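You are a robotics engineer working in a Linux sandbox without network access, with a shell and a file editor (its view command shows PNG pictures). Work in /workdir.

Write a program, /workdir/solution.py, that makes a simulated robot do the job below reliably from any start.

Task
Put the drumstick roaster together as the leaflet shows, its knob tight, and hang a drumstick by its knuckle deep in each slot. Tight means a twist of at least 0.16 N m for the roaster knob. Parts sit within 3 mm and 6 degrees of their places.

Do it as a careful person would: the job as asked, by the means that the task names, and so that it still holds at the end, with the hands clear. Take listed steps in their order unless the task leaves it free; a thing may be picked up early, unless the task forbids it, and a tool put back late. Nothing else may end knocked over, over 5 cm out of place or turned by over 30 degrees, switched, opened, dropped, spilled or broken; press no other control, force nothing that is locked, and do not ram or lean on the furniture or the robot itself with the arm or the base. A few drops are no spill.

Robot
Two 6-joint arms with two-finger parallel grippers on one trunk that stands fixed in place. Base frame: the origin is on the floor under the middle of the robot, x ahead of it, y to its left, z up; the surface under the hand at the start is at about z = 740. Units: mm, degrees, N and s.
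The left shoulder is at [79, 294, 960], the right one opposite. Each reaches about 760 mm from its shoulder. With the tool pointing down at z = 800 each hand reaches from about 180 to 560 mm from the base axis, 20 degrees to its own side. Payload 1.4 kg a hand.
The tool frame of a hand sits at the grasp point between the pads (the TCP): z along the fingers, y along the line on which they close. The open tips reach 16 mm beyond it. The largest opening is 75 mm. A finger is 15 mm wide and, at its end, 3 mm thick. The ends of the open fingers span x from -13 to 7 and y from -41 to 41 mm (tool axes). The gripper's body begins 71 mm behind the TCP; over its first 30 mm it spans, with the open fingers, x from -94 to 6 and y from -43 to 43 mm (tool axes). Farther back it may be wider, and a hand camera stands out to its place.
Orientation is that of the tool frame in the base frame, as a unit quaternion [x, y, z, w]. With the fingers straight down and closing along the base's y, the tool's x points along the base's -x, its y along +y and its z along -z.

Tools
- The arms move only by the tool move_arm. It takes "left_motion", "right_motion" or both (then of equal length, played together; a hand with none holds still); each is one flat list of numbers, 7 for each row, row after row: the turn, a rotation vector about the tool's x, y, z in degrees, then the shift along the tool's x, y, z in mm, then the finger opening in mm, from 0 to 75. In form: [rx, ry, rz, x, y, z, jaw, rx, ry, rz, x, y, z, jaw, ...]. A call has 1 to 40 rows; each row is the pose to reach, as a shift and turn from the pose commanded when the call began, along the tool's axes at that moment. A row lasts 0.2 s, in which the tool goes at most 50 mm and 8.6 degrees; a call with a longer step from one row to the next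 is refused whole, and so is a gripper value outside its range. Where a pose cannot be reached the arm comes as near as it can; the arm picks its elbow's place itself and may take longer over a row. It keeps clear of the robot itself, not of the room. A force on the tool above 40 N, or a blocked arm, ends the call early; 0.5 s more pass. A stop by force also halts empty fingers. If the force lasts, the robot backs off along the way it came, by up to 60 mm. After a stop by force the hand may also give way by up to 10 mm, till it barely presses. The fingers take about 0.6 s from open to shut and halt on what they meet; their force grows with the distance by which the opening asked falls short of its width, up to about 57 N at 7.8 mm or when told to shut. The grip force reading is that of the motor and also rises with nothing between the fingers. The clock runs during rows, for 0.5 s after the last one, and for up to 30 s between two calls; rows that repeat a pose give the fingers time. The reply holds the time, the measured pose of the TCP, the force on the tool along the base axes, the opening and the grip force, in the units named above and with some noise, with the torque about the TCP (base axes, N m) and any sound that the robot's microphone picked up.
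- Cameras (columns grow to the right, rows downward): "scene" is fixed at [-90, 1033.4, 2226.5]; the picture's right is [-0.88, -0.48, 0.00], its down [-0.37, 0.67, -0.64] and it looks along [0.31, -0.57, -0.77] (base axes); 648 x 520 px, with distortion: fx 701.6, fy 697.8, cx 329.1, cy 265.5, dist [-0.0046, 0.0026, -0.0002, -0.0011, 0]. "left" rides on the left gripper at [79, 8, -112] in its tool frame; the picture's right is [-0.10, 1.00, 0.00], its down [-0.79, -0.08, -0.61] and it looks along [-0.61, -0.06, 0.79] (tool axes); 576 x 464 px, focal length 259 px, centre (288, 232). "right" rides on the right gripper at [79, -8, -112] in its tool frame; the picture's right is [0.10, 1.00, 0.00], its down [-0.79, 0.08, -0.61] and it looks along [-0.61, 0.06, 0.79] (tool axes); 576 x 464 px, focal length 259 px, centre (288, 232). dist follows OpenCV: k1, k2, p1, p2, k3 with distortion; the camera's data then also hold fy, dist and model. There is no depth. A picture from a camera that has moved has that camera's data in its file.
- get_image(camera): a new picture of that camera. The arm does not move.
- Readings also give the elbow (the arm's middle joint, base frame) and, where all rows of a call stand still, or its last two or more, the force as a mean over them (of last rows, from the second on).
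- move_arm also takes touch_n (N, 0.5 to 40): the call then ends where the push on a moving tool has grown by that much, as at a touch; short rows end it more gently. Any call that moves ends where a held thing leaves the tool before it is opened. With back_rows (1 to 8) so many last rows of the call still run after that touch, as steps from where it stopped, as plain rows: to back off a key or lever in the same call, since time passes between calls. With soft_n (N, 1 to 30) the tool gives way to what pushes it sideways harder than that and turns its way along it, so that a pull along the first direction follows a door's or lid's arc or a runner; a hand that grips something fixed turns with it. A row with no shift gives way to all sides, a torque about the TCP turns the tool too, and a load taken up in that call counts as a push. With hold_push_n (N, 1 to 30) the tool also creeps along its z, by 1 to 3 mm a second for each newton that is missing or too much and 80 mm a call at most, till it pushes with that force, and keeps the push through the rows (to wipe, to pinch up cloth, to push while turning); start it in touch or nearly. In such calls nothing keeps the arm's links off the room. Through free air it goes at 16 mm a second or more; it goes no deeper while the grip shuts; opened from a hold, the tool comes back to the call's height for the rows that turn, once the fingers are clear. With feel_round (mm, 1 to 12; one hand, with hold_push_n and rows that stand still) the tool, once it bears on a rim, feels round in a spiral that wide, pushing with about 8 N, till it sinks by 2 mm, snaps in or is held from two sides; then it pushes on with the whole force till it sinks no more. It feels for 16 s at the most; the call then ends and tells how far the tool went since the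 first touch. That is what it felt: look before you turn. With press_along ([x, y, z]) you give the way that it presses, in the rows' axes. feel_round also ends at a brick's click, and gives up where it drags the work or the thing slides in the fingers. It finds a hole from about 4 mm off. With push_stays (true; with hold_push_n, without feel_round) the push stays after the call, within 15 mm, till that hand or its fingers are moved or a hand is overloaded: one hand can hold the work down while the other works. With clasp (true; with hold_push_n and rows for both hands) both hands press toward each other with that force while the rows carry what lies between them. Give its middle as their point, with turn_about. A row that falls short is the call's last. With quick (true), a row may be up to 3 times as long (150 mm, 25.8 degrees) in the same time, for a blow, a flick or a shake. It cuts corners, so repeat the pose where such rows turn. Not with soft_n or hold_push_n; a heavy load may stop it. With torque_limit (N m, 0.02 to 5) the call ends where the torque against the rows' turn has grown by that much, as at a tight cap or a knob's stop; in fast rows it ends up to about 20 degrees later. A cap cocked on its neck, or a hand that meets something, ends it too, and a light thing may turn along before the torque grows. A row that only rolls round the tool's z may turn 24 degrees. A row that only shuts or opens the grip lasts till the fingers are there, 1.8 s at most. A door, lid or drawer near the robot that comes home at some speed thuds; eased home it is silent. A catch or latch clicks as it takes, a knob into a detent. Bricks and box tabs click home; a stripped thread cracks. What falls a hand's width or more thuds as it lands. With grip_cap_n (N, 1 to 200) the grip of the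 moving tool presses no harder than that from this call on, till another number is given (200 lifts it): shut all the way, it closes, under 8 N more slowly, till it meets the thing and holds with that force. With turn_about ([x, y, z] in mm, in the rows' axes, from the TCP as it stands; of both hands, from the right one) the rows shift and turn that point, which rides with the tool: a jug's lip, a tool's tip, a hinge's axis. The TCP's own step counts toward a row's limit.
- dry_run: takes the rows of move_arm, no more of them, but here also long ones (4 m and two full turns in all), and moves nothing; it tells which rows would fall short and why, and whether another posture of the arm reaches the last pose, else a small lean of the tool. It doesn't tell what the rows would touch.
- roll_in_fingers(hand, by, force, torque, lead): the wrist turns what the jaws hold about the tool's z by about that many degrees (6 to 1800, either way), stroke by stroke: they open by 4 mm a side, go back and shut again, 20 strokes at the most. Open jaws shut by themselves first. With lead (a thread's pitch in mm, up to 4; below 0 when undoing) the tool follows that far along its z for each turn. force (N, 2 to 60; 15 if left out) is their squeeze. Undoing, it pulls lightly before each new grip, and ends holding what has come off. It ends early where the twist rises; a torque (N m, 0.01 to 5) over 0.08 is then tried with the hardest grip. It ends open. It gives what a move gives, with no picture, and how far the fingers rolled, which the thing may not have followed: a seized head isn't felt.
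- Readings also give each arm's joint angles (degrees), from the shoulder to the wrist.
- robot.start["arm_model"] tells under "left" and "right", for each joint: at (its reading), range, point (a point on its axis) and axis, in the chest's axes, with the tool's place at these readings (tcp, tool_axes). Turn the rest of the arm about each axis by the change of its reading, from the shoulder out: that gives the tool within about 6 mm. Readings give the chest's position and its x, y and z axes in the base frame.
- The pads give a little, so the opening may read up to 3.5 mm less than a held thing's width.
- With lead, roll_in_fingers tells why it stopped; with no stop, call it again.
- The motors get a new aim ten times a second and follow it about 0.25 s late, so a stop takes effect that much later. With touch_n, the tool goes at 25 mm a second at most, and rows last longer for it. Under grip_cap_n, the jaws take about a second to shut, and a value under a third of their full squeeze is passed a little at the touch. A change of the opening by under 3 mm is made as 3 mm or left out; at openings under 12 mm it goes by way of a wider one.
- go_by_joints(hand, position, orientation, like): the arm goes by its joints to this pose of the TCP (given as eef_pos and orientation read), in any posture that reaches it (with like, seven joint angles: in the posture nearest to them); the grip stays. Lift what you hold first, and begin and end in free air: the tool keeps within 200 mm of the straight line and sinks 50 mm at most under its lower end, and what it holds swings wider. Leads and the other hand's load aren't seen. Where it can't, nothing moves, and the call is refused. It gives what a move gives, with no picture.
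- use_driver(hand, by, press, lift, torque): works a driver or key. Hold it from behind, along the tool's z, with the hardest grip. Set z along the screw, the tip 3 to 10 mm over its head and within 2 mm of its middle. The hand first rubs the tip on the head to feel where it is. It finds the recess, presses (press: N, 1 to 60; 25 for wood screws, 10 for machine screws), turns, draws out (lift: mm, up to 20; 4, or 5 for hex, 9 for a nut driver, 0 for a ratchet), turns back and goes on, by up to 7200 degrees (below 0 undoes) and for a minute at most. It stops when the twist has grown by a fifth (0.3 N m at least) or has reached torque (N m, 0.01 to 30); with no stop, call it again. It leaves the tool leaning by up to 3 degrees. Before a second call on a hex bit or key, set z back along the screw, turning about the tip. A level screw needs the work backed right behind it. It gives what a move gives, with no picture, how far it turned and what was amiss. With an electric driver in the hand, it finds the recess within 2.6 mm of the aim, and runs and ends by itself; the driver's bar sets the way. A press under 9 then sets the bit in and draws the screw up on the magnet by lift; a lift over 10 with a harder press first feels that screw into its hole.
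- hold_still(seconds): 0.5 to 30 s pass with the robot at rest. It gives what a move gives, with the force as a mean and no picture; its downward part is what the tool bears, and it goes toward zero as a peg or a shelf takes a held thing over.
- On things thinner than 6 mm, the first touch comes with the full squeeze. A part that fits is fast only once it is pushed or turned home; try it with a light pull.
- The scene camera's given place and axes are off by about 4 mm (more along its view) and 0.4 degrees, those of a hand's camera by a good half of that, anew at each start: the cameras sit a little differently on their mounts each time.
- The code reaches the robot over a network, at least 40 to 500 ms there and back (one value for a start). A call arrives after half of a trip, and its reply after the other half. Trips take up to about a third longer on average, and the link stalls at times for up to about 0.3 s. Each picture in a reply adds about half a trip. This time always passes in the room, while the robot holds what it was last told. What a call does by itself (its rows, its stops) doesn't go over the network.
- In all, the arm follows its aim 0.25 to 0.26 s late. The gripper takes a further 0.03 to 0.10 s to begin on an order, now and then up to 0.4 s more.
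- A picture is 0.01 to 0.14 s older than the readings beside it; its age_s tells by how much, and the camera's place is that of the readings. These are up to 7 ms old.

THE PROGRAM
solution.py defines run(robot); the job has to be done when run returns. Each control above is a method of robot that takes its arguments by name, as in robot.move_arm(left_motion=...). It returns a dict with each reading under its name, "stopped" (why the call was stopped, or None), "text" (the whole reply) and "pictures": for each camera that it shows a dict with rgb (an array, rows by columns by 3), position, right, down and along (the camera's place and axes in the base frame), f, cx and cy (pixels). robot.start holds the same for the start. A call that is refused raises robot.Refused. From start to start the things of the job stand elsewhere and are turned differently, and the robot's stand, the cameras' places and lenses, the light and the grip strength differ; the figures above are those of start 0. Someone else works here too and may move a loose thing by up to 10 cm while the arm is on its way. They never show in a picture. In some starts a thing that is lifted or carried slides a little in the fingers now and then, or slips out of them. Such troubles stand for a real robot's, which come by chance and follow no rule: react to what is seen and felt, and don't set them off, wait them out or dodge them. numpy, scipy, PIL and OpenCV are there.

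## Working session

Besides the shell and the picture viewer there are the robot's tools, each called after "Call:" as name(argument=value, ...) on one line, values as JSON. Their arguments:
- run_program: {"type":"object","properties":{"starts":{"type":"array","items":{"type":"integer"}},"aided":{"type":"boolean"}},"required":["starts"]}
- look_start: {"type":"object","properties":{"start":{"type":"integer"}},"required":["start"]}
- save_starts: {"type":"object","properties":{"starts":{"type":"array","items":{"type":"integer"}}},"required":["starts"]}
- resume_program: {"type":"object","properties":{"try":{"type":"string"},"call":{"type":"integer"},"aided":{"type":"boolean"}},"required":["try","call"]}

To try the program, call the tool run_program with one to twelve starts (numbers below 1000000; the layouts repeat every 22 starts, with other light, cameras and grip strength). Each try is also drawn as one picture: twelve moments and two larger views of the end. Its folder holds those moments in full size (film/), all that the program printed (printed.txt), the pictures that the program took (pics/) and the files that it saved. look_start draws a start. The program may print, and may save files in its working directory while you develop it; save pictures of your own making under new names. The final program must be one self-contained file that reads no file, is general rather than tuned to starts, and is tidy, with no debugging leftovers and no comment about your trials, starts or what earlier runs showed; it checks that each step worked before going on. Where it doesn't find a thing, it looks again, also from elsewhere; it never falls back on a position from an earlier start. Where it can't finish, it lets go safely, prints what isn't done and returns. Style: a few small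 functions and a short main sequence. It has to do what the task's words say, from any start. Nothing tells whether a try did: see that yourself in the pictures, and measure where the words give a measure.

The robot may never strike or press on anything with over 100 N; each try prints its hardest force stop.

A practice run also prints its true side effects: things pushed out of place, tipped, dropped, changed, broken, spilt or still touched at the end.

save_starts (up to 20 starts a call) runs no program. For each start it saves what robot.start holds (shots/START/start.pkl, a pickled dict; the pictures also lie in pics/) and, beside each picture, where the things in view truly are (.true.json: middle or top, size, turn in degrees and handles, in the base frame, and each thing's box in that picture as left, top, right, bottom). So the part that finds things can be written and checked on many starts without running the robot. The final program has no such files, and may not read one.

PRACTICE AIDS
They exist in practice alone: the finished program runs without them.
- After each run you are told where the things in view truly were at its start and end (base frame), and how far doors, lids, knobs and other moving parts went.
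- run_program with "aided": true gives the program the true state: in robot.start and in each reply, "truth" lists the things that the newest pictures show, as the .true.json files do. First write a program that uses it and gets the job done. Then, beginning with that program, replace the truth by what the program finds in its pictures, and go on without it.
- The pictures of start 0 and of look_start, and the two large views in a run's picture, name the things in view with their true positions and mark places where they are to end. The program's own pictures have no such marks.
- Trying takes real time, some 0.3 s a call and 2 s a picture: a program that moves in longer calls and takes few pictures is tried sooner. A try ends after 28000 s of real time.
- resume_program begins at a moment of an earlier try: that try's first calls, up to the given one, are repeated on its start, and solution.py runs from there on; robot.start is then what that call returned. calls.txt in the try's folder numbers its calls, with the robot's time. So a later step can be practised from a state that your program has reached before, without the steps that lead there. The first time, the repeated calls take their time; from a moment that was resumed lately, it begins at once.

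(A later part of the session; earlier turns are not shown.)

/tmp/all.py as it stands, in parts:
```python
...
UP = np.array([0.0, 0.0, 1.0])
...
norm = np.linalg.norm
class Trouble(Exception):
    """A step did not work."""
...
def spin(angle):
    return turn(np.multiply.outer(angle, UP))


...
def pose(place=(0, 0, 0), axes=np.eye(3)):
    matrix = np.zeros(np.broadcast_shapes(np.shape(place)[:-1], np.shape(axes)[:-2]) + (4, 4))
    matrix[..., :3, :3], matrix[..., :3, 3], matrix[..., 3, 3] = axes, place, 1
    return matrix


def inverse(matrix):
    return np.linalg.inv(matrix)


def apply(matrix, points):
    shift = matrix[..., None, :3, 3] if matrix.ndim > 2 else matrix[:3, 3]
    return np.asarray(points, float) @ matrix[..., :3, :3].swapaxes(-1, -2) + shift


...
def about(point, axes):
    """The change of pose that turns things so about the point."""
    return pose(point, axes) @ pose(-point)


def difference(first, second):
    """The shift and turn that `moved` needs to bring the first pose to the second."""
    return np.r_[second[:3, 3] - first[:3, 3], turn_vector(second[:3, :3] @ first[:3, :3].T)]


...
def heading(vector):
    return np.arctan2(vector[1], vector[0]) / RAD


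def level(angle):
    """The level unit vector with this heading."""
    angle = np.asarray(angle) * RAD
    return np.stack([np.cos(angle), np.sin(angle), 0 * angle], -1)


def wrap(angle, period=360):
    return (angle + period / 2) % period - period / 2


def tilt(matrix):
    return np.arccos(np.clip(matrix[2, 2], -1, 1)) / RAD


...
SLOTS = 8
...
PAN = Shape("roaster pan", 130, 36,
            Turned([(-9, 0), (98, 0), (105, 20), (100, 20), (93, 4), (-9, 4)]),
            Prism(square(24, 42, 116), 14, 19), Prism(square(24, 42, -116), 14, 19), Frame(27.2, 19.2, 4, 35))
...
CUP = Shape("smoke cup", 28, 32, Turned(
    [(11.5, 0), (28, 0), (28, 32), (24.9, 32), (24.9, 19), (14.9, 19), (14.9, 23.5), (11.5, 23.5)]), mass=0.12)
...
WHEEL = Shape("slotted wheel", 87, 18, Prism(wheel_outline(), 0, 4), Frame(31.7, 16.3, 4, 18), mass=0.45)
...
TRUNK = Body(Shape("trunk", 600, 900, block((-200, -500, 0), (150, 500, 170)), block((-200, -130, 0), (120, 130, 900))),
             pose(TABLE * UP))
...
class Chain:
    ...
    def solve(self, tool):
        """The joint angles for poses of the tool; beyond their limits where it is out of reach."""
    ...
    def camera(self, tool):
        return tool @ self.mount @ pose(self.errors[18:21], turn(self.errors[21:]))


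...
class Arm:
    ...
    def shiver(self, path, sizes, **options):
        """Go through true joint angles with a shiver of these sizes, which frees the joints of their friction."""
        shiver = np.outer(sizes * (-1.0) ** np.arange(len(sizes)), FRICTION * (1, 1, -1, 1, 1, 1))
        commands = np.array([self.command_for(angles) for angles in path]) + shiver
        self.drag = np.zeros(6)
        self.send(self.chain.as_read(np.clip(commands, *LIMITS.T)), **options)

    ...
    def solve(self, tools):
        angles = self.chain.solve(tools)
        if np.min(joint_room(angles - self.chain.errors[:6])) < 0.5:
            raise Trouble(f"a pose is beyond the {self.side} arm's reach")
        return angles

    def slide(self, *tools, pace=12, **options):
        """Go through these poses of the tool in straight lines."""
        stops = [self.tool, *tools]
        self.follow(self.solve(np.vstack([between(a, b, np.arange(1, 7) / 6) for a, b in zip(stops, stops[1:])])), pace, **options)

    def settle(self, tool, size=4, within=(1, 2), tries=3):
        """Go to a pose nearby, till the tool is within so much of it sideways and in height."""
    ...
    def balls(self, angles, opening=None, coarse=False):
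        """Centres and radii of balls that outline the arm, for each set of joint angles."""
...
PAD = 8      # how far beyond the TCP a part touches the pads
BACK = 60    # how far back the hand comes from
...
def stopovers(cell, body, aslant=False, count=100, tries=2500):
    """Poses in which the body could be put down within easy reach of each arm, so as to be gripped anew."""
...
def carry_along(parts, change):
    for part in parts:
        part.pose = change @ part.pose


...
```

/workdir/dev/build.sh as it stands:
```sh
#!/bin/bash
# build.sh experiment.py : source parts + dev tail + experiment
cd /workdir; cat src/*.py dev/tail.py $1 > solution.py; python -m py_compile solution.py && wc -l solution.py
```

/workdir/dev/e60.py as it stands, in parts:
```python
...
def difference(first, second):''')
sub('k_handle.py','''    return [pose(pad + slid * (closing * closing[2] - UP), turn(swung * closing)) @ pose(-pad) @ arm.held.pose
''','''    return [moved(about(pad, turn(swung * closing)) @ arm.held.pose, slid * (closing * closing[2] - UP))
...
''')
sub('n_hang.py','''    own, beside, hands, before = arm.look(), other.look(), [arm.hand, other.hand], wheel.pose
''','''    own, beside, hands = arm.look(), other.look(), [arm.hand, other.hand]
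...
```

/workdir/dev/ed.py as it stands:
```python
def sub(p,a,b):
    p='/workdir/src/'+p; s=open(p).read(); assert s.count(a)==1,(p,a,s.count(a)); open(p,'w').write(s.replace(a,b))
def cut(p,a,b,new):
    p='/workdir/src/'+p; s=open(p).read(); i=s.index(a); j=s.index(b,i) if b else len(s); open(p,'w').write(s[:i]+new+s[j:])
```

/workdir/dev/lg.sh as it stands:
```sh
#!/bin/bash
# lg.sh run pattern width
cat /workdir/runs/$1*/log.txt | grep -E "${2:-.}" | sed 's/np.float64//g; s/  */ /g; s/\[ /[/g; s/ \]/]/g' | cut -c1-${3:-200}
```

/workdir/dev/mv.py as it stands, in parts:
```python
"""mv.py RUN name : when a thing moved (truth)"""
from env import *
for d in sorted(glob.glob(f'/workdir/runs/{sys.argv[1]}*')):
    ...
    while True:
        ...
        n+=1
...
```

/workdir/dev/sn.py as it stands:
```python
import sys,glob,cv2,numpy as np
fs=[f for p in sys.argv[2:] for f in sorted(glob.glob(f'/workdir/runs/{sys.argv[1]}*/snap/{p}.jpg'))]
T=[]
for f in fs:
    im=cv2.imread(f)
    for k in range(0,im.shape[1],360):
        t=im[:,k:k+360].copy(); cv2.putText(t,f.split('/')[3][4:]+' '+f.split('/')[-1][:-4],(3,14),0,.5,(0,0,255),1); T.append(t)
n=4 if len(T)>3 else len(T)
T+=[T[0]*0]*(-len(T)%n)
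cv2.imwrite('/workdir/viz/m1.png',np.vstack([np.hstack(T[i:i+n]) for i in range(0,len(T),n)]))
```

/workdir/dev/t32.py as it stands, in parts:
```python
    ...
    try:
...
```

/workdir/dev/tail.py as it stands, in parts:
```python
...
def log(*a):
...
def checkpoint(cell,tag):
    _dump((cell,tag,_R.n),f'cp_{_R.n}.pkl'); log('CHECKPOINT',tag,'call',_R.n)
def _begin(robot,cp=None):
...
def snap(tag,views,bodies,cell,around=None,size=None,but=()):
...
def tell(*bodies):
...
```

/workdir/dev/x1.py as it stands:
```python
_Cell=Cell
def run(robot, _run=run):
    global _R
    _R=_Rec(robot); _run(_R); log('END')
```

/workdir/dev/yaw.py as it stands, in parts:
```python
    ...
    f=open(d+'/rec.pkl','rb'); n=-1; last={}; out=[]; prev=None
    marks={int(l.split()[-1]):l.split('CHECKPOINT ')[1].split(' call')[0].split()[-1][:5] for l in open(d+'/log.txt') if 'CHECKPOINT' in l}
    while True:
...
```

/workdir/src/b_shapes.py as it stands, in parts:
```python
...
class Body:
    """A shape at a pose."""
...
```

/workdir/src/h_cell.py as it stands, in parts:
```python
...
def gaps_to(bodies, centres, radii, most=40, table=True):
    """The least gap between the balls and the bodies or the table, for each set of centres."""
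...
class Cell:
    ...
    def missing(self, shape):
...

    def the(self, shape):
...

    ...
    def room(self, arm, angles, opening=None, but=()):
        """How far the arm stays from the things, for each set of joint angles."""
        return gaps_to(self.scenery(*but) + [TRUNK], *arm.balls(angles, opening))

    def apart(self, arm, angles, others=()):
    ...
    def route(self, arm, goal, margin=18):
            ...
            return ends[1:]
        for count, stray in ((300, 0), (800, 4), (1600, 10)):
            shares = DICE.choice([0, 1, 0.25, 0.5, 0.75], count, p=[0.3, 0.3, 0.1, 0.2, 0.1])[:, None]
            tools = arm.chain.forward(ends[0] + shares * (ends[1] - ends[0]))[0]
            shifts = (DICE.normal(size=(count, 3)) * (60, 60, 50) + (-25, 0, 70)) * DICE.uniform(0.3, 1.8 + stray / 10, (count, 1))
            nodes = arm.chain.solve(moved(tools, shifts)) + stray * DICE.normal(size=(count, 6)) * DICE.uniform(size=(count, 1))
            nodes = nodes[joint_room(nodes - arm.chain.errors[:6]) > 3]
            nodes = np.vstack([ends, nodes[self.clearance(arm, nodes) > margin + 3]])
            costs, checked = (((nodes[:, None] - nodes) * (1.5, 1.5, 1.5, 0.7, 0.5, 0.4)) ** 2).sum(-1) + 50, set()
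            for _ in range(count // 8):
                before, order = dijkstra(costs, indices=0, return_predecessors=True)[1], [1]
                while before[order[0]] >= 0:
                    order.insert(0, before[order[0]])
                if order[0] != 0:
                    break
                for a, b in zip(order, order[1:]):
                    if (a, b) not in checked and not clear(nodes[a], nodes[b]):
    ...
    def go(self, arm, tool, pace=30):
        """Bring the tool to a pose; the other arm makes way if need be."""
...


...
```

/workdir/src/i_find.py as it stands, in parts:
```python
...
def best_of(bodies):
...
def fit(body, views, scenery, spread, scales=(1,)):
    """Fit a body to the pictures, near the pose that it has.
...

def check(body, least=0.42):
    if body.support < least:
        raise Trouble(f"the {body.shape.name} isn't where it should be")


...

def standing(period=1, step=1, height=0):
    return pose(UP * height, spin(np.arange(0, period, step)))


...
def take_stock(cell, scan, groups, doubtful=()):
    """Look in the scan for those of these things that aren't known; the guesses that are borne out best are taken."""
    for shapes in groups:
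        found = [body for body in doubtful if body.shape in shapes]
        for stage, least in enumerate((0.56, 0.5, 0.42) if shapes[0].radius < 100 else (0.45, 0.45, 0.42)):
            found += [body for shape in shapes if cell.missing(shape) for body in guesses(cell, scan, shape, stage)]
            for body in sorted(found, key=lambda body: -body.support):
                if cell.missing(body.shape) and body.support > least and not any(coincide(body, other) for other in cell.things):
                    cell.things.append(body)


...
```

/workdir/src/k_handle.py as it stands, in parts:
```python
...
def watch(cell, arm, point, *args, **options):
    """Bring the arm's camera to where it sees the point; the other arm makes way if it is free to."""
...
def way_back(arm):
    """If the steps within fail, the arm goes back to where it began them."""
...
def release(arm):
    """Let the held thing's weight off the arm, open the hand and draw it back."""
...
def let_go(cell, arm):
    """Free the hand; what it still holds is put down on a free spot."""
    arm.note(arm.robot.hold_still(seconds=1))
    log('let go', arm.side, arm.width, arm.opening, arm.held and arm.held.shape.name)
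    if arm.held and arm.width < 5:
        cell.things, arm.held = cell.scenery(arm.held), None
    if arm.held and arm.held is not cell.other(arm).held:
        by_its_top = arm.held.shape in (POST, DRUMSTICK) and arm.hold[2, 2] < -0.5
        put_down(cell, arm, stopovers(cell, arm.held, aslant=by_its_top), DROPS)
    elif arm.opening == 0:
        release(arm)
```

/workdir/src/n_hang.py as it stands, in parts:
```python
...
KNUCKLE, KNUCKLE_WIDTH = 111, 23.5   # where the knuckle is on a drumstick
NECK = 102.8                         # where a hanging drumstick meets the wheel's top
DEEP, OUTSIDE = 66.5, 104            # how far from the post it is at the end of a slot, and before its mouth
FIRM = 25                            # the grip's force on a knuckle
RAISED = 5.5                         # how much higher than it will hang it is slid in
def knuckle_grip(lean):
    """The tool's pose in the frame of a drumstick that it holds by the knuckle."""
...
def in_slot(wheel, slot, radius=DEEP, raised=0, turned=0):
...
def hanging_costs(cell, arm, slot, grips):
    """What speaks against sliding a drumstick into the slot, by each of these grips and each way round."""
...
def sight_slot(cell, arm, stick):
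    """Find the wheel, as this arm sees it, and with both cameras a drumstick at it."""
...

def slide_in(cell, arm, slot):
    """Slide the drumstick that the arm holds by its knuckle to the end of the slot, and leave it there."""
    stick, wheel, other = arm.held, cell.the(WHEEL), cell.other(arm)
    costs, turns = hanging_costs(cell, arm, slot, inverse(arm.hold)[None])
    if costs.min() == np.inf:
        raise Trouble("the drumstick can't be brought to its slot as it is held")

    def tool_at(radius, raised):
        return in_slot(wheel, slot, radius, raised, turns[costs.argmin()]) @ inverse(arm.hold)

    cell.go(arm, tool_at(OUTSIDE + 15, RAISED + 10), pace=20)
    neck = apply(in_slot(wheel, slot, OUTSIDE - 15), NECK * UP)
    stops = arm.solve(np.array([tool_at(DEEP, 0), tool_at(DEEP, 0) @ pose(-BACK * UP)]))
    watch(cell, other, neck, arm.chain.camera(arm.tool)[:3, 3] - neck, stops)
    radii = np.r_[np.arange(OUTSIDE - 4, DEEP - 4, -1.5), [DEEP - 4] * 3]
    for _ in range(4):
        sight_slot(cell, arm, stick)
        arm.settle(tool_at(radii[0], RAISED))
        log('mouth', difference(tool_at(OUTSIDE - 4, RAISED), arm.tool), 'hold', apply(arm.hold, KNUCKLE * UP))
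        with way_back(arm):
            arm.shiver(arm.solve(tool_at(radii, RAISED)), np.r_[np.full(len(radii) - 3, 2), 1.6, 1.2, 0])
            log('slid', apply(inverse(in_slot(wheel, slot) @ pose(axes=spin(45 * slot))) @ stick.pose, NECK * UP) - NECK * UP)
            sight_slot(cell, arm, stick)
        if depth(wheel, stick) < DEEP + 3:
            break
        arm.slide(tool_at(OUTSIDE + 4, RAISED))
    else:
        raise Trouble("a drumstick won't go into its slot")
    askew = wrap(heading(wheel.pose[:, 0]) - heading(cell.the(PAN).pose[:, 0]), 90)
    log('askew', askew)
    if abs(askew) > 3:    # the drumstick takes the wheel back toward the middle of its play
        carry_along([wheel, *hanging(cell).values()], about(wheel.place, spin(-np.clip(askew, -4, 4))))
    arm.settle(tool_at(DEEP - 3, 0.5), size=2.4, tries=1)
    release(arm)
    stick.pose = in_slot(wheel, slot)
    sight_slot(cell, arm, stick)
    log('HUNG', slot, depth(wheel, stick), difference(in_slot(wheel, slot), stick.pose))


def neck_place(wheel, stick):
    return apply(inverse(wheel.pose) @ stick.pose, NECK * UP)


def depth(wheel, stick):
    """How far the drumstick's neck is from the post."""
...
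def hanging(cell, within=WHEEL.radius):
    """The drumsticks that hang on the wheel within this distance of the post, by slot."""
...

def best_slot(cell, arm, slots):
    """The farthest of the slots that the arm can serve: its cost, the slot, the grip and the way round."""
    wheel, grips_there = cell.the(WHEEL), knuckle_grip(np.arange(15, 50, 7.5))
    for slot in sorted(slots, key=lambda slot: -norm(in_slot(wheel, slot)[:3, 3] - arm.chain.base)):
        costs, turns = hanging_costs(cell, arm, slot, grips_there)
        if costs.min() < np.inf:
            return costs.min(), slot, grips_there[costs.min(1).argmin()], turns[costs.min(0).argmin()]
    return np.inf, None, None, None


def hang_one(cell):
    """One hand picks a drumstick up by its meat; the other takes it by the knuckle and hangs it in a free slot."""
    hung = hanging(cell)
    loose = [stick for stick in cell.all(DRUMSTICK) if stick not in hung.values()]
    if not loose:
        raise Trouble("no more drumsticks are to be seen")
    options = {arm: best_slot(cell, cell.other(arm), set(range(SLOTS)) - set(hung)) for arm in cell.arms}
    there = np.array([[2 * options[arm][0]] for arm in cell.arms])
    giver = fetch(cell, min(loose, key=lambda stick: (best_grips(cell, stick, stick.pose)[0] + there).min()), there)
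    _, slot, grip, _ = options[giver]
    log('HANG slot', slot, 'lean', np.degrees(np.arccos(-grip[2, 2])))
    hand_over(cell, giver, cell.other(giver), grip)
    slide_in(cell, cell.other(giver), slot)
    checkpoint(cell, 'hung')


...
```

View /workdir/viz/m1.png

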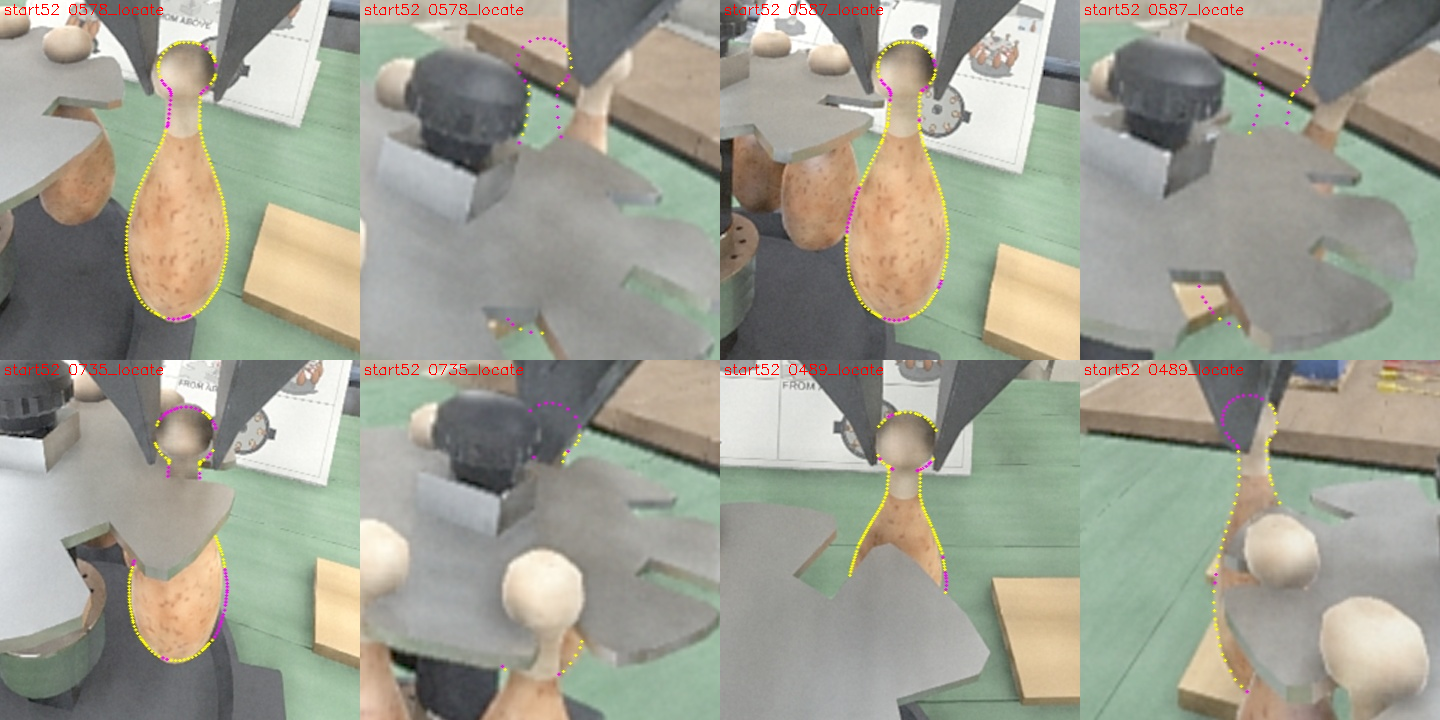

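```bash
cd /workdir/dev && ./lg.sh 035_start58 . 190 | grep -B7 -A1 TROUBLE; ./lg.sh 035_start58 'FOUND|NOW|PLAN smoke' 250 | head; python mv.py 035_start58 'smoke cup'
```

```text
[70 172s 141c] SEAT [-0.07 0.01 -0.82 -0.16 0.18 0.91]
[70 172s 141c] CHECKPOINT done roaster post call 70
[70 172s 142c] PLAN smoke cup right 3.65 tool z [0.52 -0.51 -0.69] at [478.76 -518.74 756.25] None
[73 182s 143c] locate smoke cup 0.35 [1.3 -1.34 -0.39 -0.1 0.17 -0.]
[73 182s 143c] true: e cup [492.0, -519.0, 756.0] err [-11.89 -1.05 -0.14] tilt 0/1.4 yaw 122/-0
[75 185s 143c] locate smoke cup 0.37 [0.83 -0.26 0.25 -0.14 0.14 -0.]
[75 185s 143c] true: e cup [492.0, -519.0, 756.0] err [-11.02 -1.27 0.11] tilt 0/1.3 yaw 122/-0
[75 185s 143c] TROUBLE the smoke cup isn't where it should be [('fit_part', 1621), ('fetch', 1529), ('take_hold', 1502), ('locate', 1121), ('check', 1108)]
[75 185s 143c] CHECKPOINT trouble call 75
--
[113 264s 182c] NOW pan 0.69 heel 0.63 tick 0.69 tick 0.71 tick 0.66 tick 0.62 tick 0.68 tick 0.62 tick 0.64 tick 0.65 tray 0.59 flet 0.67 lder 0.74 lid 0.70 tube 0.62 knob 0.68 rest 0.00 cu
[113 264s 182c] CHECKPOINT start of work call 113
[113 264s 183c] PLAN smoke cup right 3.74 tool z [0.51 -0.51 -0.69] at [479.86 -519.42 754.94] None
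[116 299s 183c] locate smoke cup 0.4 [0.16 -0.93 -2.04 1.1 1.04 0.01]
[116 299s 183c] true: e cup [492.0, -519.0, 756.0] err [-11.69 -1.66 -3.1] tilt 0/0.8 yaw 122/-1
[118 302s 184c] locate smoke cup 0.4 [-0.02 -0.17 0.58 -0.1 0.06 0.]
[118 302s 184c] true: e cup [492.0, -519.0, 756.0] err [-11.69 -1.8 -2.52] tilt 0/0.7 yaw 122/-1
[118 302s 184c] TROUBLE the smoke cup isn't where it should be [('fit_part', 1621), ('fetch', 1529), ('take_hold', 1502), ('locate', 1121), ('check', 1108)]
[118 302s 184c] CHECKPOINT trouble call 118
[38 75s 132c] FOUND pan 0.61 heel 0.63 tick 0.80 tick 0.74 tick 0.71 tick 0.67 tick 0.67 tick 0.66 tick 0.66 tick 0.65 tray 0.62 flet 0.63 lder 0.71 lid 0.73 tube 0.67 knob 0.66 post 0.55 cup 0.51 rest 0.00
[70 172s 142c] PLAN smoke cup right 3.65 tool z [0.52 -0.51 -0.69] at [478.76 -518.74 756.25] None
[113 264s 182c] NOW pan 0.69 heel 0.63 tick 0.69 tick 0.71 tick 0.66 tick 0.62 tick 0.68 tick 0.62 tick 0.64 tick 0.65 tray 0.59 flet 0.67 lder 0.74 lid 0.70 tube 0.62 knob 0.68 rest 0.00 cup 0.53 2
[113 264s 183c] PLAN smoke cup right 3.74 tool z [0.51 -0.51 -0.69] at [479.86 -519.42 754.94] None
[156 379s 219c] NOW pan 0.69 heel 0.62 tick 0.76 tick 0.75 tick 0.65 tick 0.65 tick 0.66 tick 0.71 tick 0.64 tick 0.67 tray 0.61 flet 0.64 lder 0.72 lid 0.75 tube 0.65 knob 0.70 rest 0.00 cup 0.50 2
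[156 379s 220c] PLAN smoke cup right 3.63 tool z [0.5 -0.5 -0.71] at [479.01 -518.56 755.81] None
[188 472s 223c] PLAN smoke cup lid right 3.35 tool z [0.19 0.68 -0.71] at [310.26 -211.35 751.51] None
[838 2114s 363c] NOW pan 0.64 tick 0.59 tick 0.60 tick 0.62 tick 0.70 tick 0.59 tick 0.63 tick 0.64 tick 0.58 tray 0.59 flet 0.68 lder 0.74 rest 0.00 7 6:67.2 4:66.6 1:66.3 7:66.9 0:66.7 2:66.7 5:67.3 3:67.0
35_start58 0:e cup[492, -519, 756] 168:e cup[495, -519, 797] 170:e cup[517, -74, 969] 175:e cup[555, -54, 964] 176:e cup[554, -54, 961] 180:e cup[555, -56, 943] 181:e cup[555, -56, 939] 182:e cup[556, -55, 918] 183:e cup[558, -55, 841] 184:e cup[556, -55, 836] 185:e cup[558, -54, 796] 329:e cup[426, -122, 796] 349:e cup[421, -136, 796]
```

```bash
cd /workdir/dev && python sn.py 035_start58 0073_locate 0075_locate 0118_locate '016[0-2]_locate'; ./lg.sh 035_start58 'locate smoke cup|both' 150 | head -14;  for s in 52 54 55 56 58 59; do grep -hE 'locate (smoke|spacer|roaster|slotted)' ../runs/035_start$s/log.txt | sed -E 's/.*locate ([a-z ]+) ([0-9.]+) .*/\2 \1/' | sort -n | head -4 | tr '\n' ';'; echo; done
```

```text
[56 143s 139c] both [(' post', 0.6), ('r pan', 0.49)] [2.4 0.8 -1.24 0.09 -0.1 -0.47] [0.18 -1.84 1.58 0.22 -0.1 0.59] view [1.45 0.33 -0.54]
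[61 153s 140c] both [(' post', 0.59), ('r pan', 0.5)] [0.63 -0.18 -1.45 0.05 -0.19 -0.23] [0.08 0.38 0.07 0.04 -0.04 0.39] view [1.4 0.52 -0.98]
[70 172s 140c] both [(' post', 0.61), ('r pan', 0.69)] [0.3 0.18 -0.66 -0.15 0.15 -0.41] [0.37 0.16 0.16 0.01 -0.03 -1.32] view [-0.23 -2.15 0.21]
[73 182s 143c] locate smoke cup 0.35 [1.3 -1.34 -0.39 -0.1 0.17 -0.]
[75 185s 143c] locate smoke cup 0.37 [0.83 -0.26 0.25 -0.14 0.14 -0.]
[116 299s 183c] locate smoke cup 0.4 [0.16 -0.93 -2.04 1.1 1.04 0.01]
[118 302s 184c] locate smoke cup 0.4 [-0.02 -0.17 0.58 -0.1 0.06 0.]
[159 413s 220c] locate smoke cup 0.45 [0.51 -0.55 -0.79 -0. -0. -0.]
[161 416s 221c] locate smoke cup 0.44 [0.8 -0.41 -0.77 0.12 -0.15 -0.]
[169 431s 221c] locate smoke cup 0.68 [0.66 -0.52 1.14 1.24 1.55 0.]
[172 442s 221c] locate smoke cup 0.57 [1.25 0.22 -0.12 -0.37 -1. -0.01]
[174 442s 222c] both [('e cup', 0.5), (' post', 0.6)] [-0.22 -0.43 0.53 -0.04 -0.07 -0.] [0.32 -0.54 0.22 0.05 0.05 -1.3] view [0.31 -0.3 0.42]
[179 451s 222c] both [('e cup', 0.51), (' post', 0.6)] [-0.05 -0. -0.41 0.17 0.08 0.] [0. -0.04 0.16 -0.06 -0.01 -0.43] view [-0.16 -0.51 0.14]
[188 472s 223c] both [('e cup', 0.63), (' post', 0.67)] [0.03 0.02 0.31 0.03 -1.37 -0.02] [0.15 -0.07 0.13 0.1 -0. -0.84] view [0.09 -0.66 -0.14]
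0.52 roaster knob;0.52 smoke cup;0.55 roaster pan;0.55 slotted wheel;
0.55 smoke cup;0.57 roaster knob;0.57 smoke cup;0.6 smoke cup lid;
0.45 smoke cup;0.47 roaster knob;0.47 smoke cup;0.48 smoke cup lid;
0.56 smoke cup;0.57 roaster post;0.59 roaster knob;0.59 smoke cup;
0.35 smoke cup;0.37 smoke cup;0.4 smoke cup;0.4 smoke cup;
0.43 smoke cup;0.48 smoke cup;0.59 slotted wheel;0.59 smoke cup lid;
```

View /workdir/viz/m1.png

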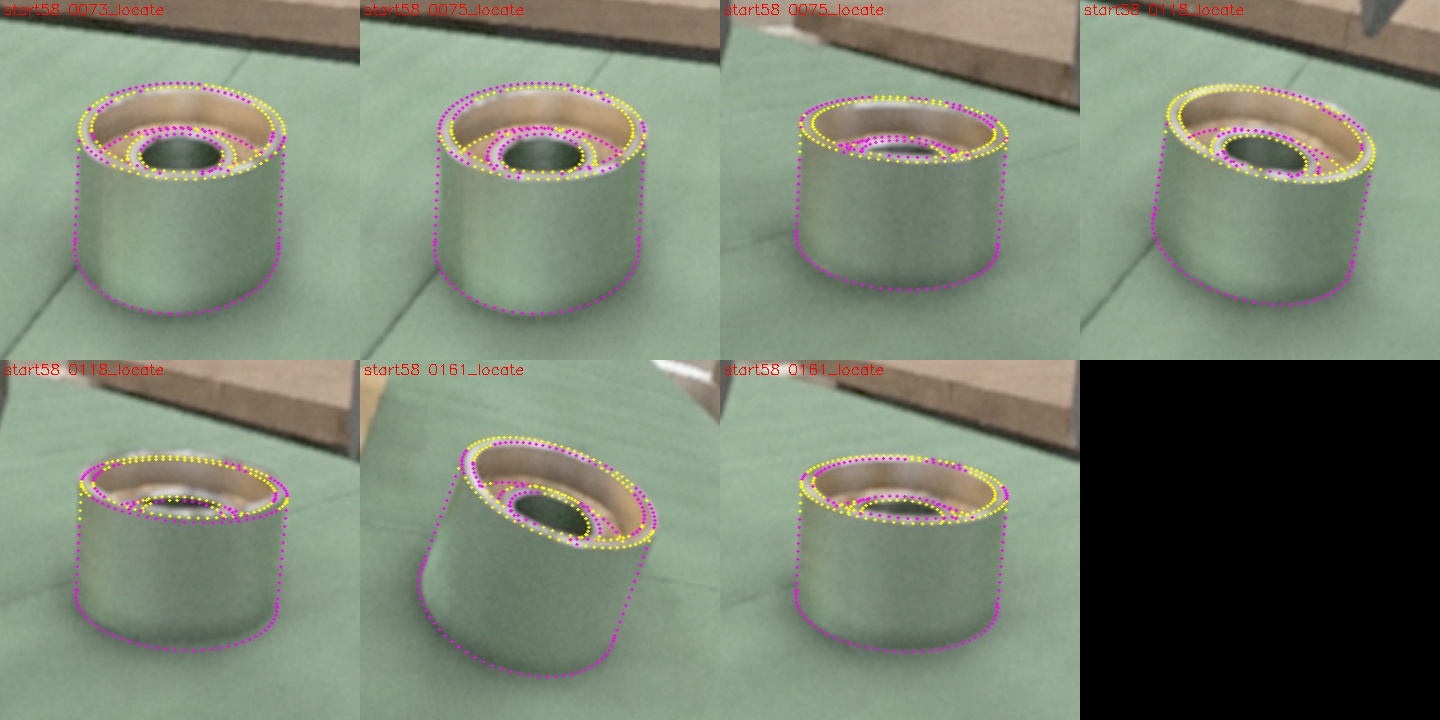

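```bash
cd /workdir/dev && cat > e61.py <<'E'
from ed import *
cut('i_find.py','def check(body','def standing','''def borne_out(body, least):
    """Less is asked for the cup: its wall mirrors the table."""
    return body.support > least * (0.75 if body.shape is CUP and least < 0.45 else 1)


def check(body, least=0.42):
    if not borne_out(body, least):
        raise Trouble(f"the {body.shape.name} isn't where it should be")


def locate(cell, body, views, spread, beside=(), least=0.42, others=()):
    """Fit a body near the pose that it has, else farther off or near one of the other poses, and check that it is there."""
    scenery, found = cell.scenery(body) + list(beside), Body(body.shape, body.pose)
    for where, scale, doubt in [(body.pose, scale, 0) for scale in (1, 2.5, 5)] + [(where, 1.3, 0.04) for where in others]:
        guess = fit(Body(body.shape, where), views, scenery, spread, (scale,))
        off_axis = [norm(apply(inverse(guess.pose) @ arm.tool, PAD * UP)[:2]) for arm in cell.arms if arm.held is body]
        guess.support -= doubt + 0.012 * max(sum(off_axis) - 5, 0)
        found = best_of([found, guess])
        if found.support > 0.55:
            break
    log('locate', body.shape.name, found.support, difference(body.pose, found.pose)); snap('locate', views, [found], cell, but=[body]); tell(found)
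    check(found, least)
    body.pose, body.support = found.pose, found.support


''')
sub('i_find.py',"if cell.missing(body.shape) and body.support > least and not","if cell.missing(body.shape) and borne_out(body, least) and not")
sub('h_cell.py','''        return gaps_to(self.scenery(*but) + [TRUNK], *arm.balls(angles, opening))
''','''        return np.concatenate([gaps_to(self.scenery(*but) + [TRUNK], *arm.balls(some, opening))
                               for some in np.array_split(angles, len(angles) // 1500 + 1)])
''')
sub('h_cell.py','''costs, checked = (((nodes[:, None] - nodes) * (1.5, 1.5, 1.5, 0.7, 0.5, 0.4)) ** 2).sum(-1) + 50, set()''',
'''costs, checked = cdist(*[nodes * (1.5, 1.5, 1.5, 0.7, 0.5, 0.4)] * 2) ** 2 + 50, set()''')
sub('k_handle.py','stopovers(cell, arm.held, aslant=by_its_top)','stopovers(cell, arm.held, aslant=by_its_top, count=25)')
cut('n_hang.py','def slide_in','def neck_place','''def slide_in(cell, arm, slot):
    """Slide the drumstick that the arm holds by its knuckle to the end of the slot, and leave it there."""
    stick, wheel, other = arm.held, cell.the(WHEEL), cell.other(arm)
    costs, turns = hanging_costs(cell, arm, slot, inverse(arm.hold)[None])
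    if costs.min() == np.inf:
        raise Trouble("the drumstick can't be brought to its slot as it is held")

    def tool_at(radius, raised):
        return in_slot(wheel, slot, radius, raised, turns[costs.argmin()]) @ inverse(arm.hold)

    cell.go(arm, tool_at(OUTSIDE + 15, RAISED + 10), pace=20)
    neck = apply(in_slot(wheel, slot, OUTSIDE - 15), NECK * UP)
    stops = arm.solve(np.array([tool_at(DEEP, 0), tool_at(DEEP, 0) @ pose(-BACK * UP)]))
    watch(cell, other, neck, arm.chain.camera(arm.tool)[:3, 3] - neck, stops)
    with way_back(arm):
        push_in(cell, arm, tool_at)
    askew = wrap(heading(wheel.pose[:, 0]) - heading(cell.the(PAN).pose[:, 0]), 90)
    log('askew', askew)
    if abs(askew) > 3:    # the drumstick takes the wheel back toward the middle of its play
        carry_along([wheel, *hanging(cell).values()], about(wheel.place, spin(-np.clip(askew, -4, 4))))
    arm.settle(tool_at(DEEP - 3, 0.5), size=2.4, tries=1)
    release(arm)
    stick.pose = in_slot(wheel, slot)
    sight_slot(cell, arm, stick)
    log('HUNG', slot, depth(wheel, stick), difference(in_slot(wheel, slot), stick.pose))


def push_in(cell, arm, tool_at):
    """Line the drumstick up with the slot and push it in; the arm and the post give way, so the aim lies beyond the end."""
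    stick, wheel = arm.held, cell.the(WHEEL)
    for beyond in range(4, 13, 2):
        if depth(wheel, stick) > MOUTH:
            sight_slot(cell, arm, stick)
            arm.settle(tool_at(OUTSIDE - 4, RAISED))
            log('mouth', difference(tool_at(OUTSIDE - 4, RAISED), arm.tool), 'hold', apply(arm.hold, KNUCKLE * UP))
        radii = np.r_[np.arange(depth(wheel, stick), DEEP - beyond, -1.5), [DEEP - beyond] * 3]
        arm.shiver(arm.solve(tool_at(radii, RAISED)), np.r_[np.full(len(radii) - 3, 2), 1.6, 1.2, 0])
        log('slid', beyond, depth(wheel, stick), neck_place(wheel, stick)[2] - 4)
        sight_slot(cell, arm, stick)
        log('deep', depth(wheel, stick), 'lean', tilt(wheel.pose))
        if depth(wheel, stick) < DEEP + 3:
            return
        if depth(wheel, stick) > MOUTH:
            arm.slide(tool_at(OUTSIDE + 4, RAISED))
    raise Trouble("a drumstick won't go into its slot")


''')
sub('n_hang.py','''DEEP, OUTSIDE = 66.5, 104            # how far from the post it is at the end of a slot, and before its mouth''',
'''DEEP, MOUTH, OUTSIDE = 66.5, 81, 104 # how far from the post it is at the end of a slot, at its mouth, and before it''')
cut('n_hang.py','def best_slot','def hang_one','''def best_slot(cell, arm, slots):
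    """The slot that the arm serves next, so as to keep the wheel balanced: its cost, the slot, the grip and the way round."""
    wheel, grips_there, ways = cell.the(WHEEL), knuckle_grip(np.arange(15, 50, 7.5)), level(np.arange(SLOTS) * 360 / SLOTS)

    def rank(slot):
        return norm(ways[[slot, *hanging(cell)]].sum(0)).round(1), -norm(in_slot(wheel, slot)[:3, 3] - arm.chain.base)

    for slot in sorted(slots, key=rank):
        costs, turns = hanging_costs(cell, arm, slot, grips_there)
        if costs.min() < np.inf:
            return costs.min(), slot, grips_there[costs.min(1).argmin()], turns[costs.min(0).argmin()]
    return np.inf, None, None, None


''')
E
python e61.py; cd ..; sed -i "s/^    _dump((cell,tag,_R.n),f'cp_{_R.n}.pkl'); log('CHECKPOINT',tag,'call',_R.n)/    import resource; _dump((cell,tag,_R.n),f'cp_{_R.n}.pkl'); log('CHECKPOINT',tag,'MB',resource.getrusage(0).ru_maxrss\/\/1000,'call',_R.n)/" dev/tail.py; grep -n CHECKPOINT dev/tail.py; sed -i "s/l.split('CHECKPOINT ')\[1\].split(' call')\[0\]/l.split('CHECKPOINT ')[1].split(' call')[0].split(' MB')[0]/" dev/yaw.py; cd dev; python yaw.py 035; cat ../src/b_shapes.py | sed -n '/^class Body/,$p'
```

```text
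45:    import resource; _dump((cell,tag,_R.n),f'cp_{_R.n}.pkl'); log('CHECKPOINT',tag,'MB',resource.getrusage(0).ru_maxrss//1000,'call',_R.n)
35_start52 post 1, tube 1, wheel 0/-1, knob 0/-1, drawn 6/9, tight -1/2, 1, 2, 2, 3, 0, 0, 0, 0
35_start54 post 0, tube 0, wheel 0/-3, knob 0/-3, drawn 3/-1, tight -1/-6, -6, -4, -2
35_start55 post -1, tube 0, wheel 0/-2, knob 0/-2, drawn -3/-4, tight -2/-3, -1, 0, -1, -1, -1, -3, -1, 0
35_start56 post 0, tube 0, wheel 0/-1, knob -1/-1, drawn 5/8, tight 0/3, 3, 2, 2, 2, 2, 2, 1, 1
35_start58 post -1, tube -1, wheel -1/-3, knob -2/-3, drawn 1/6, tight -3/2, 2, 4, 3, 2, 1, 1, 1, 3
35_start59 post 0, tube 0, wheel -1/-2, knob 0/-2, drawn 0/-2, tight -2/-3, -3, -3, -3, -3, -3, -3, -3, -3
class Body:
    """A shape at a pose."""

    def __init__(self, shape, where):
        self.shape, self.pose, self.support = shape, where, 0

    @property
    def place(self):
        return self.pose[:3, 3]

    @property
    def middle(self):
        return apply(self.pose, self.shape.middle)

    def distance(self, points):
        return self.shape.distance((points - self.place) @ self.pose[:3, :3])

    def edges(self, eye, spacing):
        local = apply(inverse(self.pose), eye)
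        rows = np.vstack([e for solid in self.shape.solids for e in solid.edges(local, spacing)])
        return apply(self.pose, rows[:, :3]), rows[:, 3:] @ self.pose[:3, :3].T


def in_sight(points, eye, bodies):
    """Which points the eye sees past the bodies."""
    length = norm(eye - points, axis=1)
    rays, seen = unit(eye - points), np.ones(len(points), bool)
    for body in bodies:
        along = ((body.middle - points) * rays).sum(1)
        aside = norm(points + rays * np.clip(along, 0, length)[:, None] - body.middle, axis=1)
        live = np.flatnonzero(seen & (aside < body.shape.reach))
        gone = np.maximum(along[live] - body.shape.reach, 0.8)
        while len(live):
            gap = body.distance(points[live] + rays[live] * gone[:, None])
            seen[live[gap < -0.3]] = False
            gone = gone + np.maximum(gap, np.minimum(0.6 + 0.05 * gone, 2))
            more = (gap >= -0.3) & (gone < np.minimum(along[live] + body.shape.reach, length[live]))
            live, gone = live[more], gone[more]
    return seen
```

```bash
cd /workdir && ls -la --time-style=full-iso runs/035*/log.txt | cut -c30-; cd dev; timeout 500 python t32.py 10 2>&1 | tail -22; cd ..; dev/build.sh dev/x1.py
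```

```text
4 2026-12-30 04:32:59.600024335 +0000 runs/035_start52/log.txt
8 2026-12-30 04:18:30.367987672 +0000 runs/035_start54/log.txt
4 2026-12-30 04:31:51.980021482 +0000 runs/035_start55/log.txt
7 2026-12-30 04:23:18.535999826 +0000 runs/035_start56/log.txt
8 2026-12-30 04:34:22.296027823 +0000 runs/035_start58/log.txt
6 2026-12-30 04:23:27.656000211 +0000 runs/035_start59/log.txt
LAYOUT 10
  PLAN roaster post right 1.4 tool z [ 0.58 -0.19 -0.79] at [ 346.  -281.   830.5] None
  PLAN smoke cup left 3.8 tool z [ 0.03 -0.79 -0.61] at [ 346. -112.  756.] None
  PLAN smoke cup lid right 3.0 tool z [ 0.67 -0.22 -0.71] at [ 621.  -557.   750.5] None
  PLAN spacer tube right 2.0 tool z [ 0.62 -0.33 -0.71] at [ 412. -269.  775.] None
  PLAN slotted wheel right 2.6 tool z [ 0.71 -0.01 -0.71] at [ 563. -275.  761.] None
  PLAN roaster knob right 3.5 tool z [ 0.54 -0.29 -0.79] at [ 427. -460.  753.] None
  DRAW [-114.68  -80.3     0.  ] D 573.7 435.5
  PLAN drumstick left 3.9 tool z [ 0.09 -0.01 -1.  ] at [453.  383.  761.5] None
  PLAN drumstick left 2.8 tool z [ 0.09 -0.   -1.  ] at [516.  406.  761.5] None
  PLAN drumstick left 3.7 tool z [ 0.15 -0.16 -0.98] at [501.  249.  761.5] None
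  PLAN drumstick left 3.2 tool z [ 0.17  0.02 -0.99] at [564.  272.  761.5] None
  PLAN drumstick left 4.0 tool z [-0.18 -0.11 -0.98] at [390.  361.  761.5] None
  PLAN drumstick left 3.5 tool z [ 0.26 -0.01 -0.97] at [579.  428.  761.5] None
  PLAN drumstick left 3.9 tool z [-0.18 -0.12 -0.98] at [438.  227.  761.5] None
  PLAN drumstick left 4.0 tool z [ 0.27  0.1  -0.96] at [627.  294.  761.5] None
[('hang a drumstick deeper', functools.partial(<function hang_deeper at 0x7f7788ef8d60>, <env.Cell object at 0x7f7789b8fe00>, 3))]
[]
594 1079 22
2206 solution.py
```

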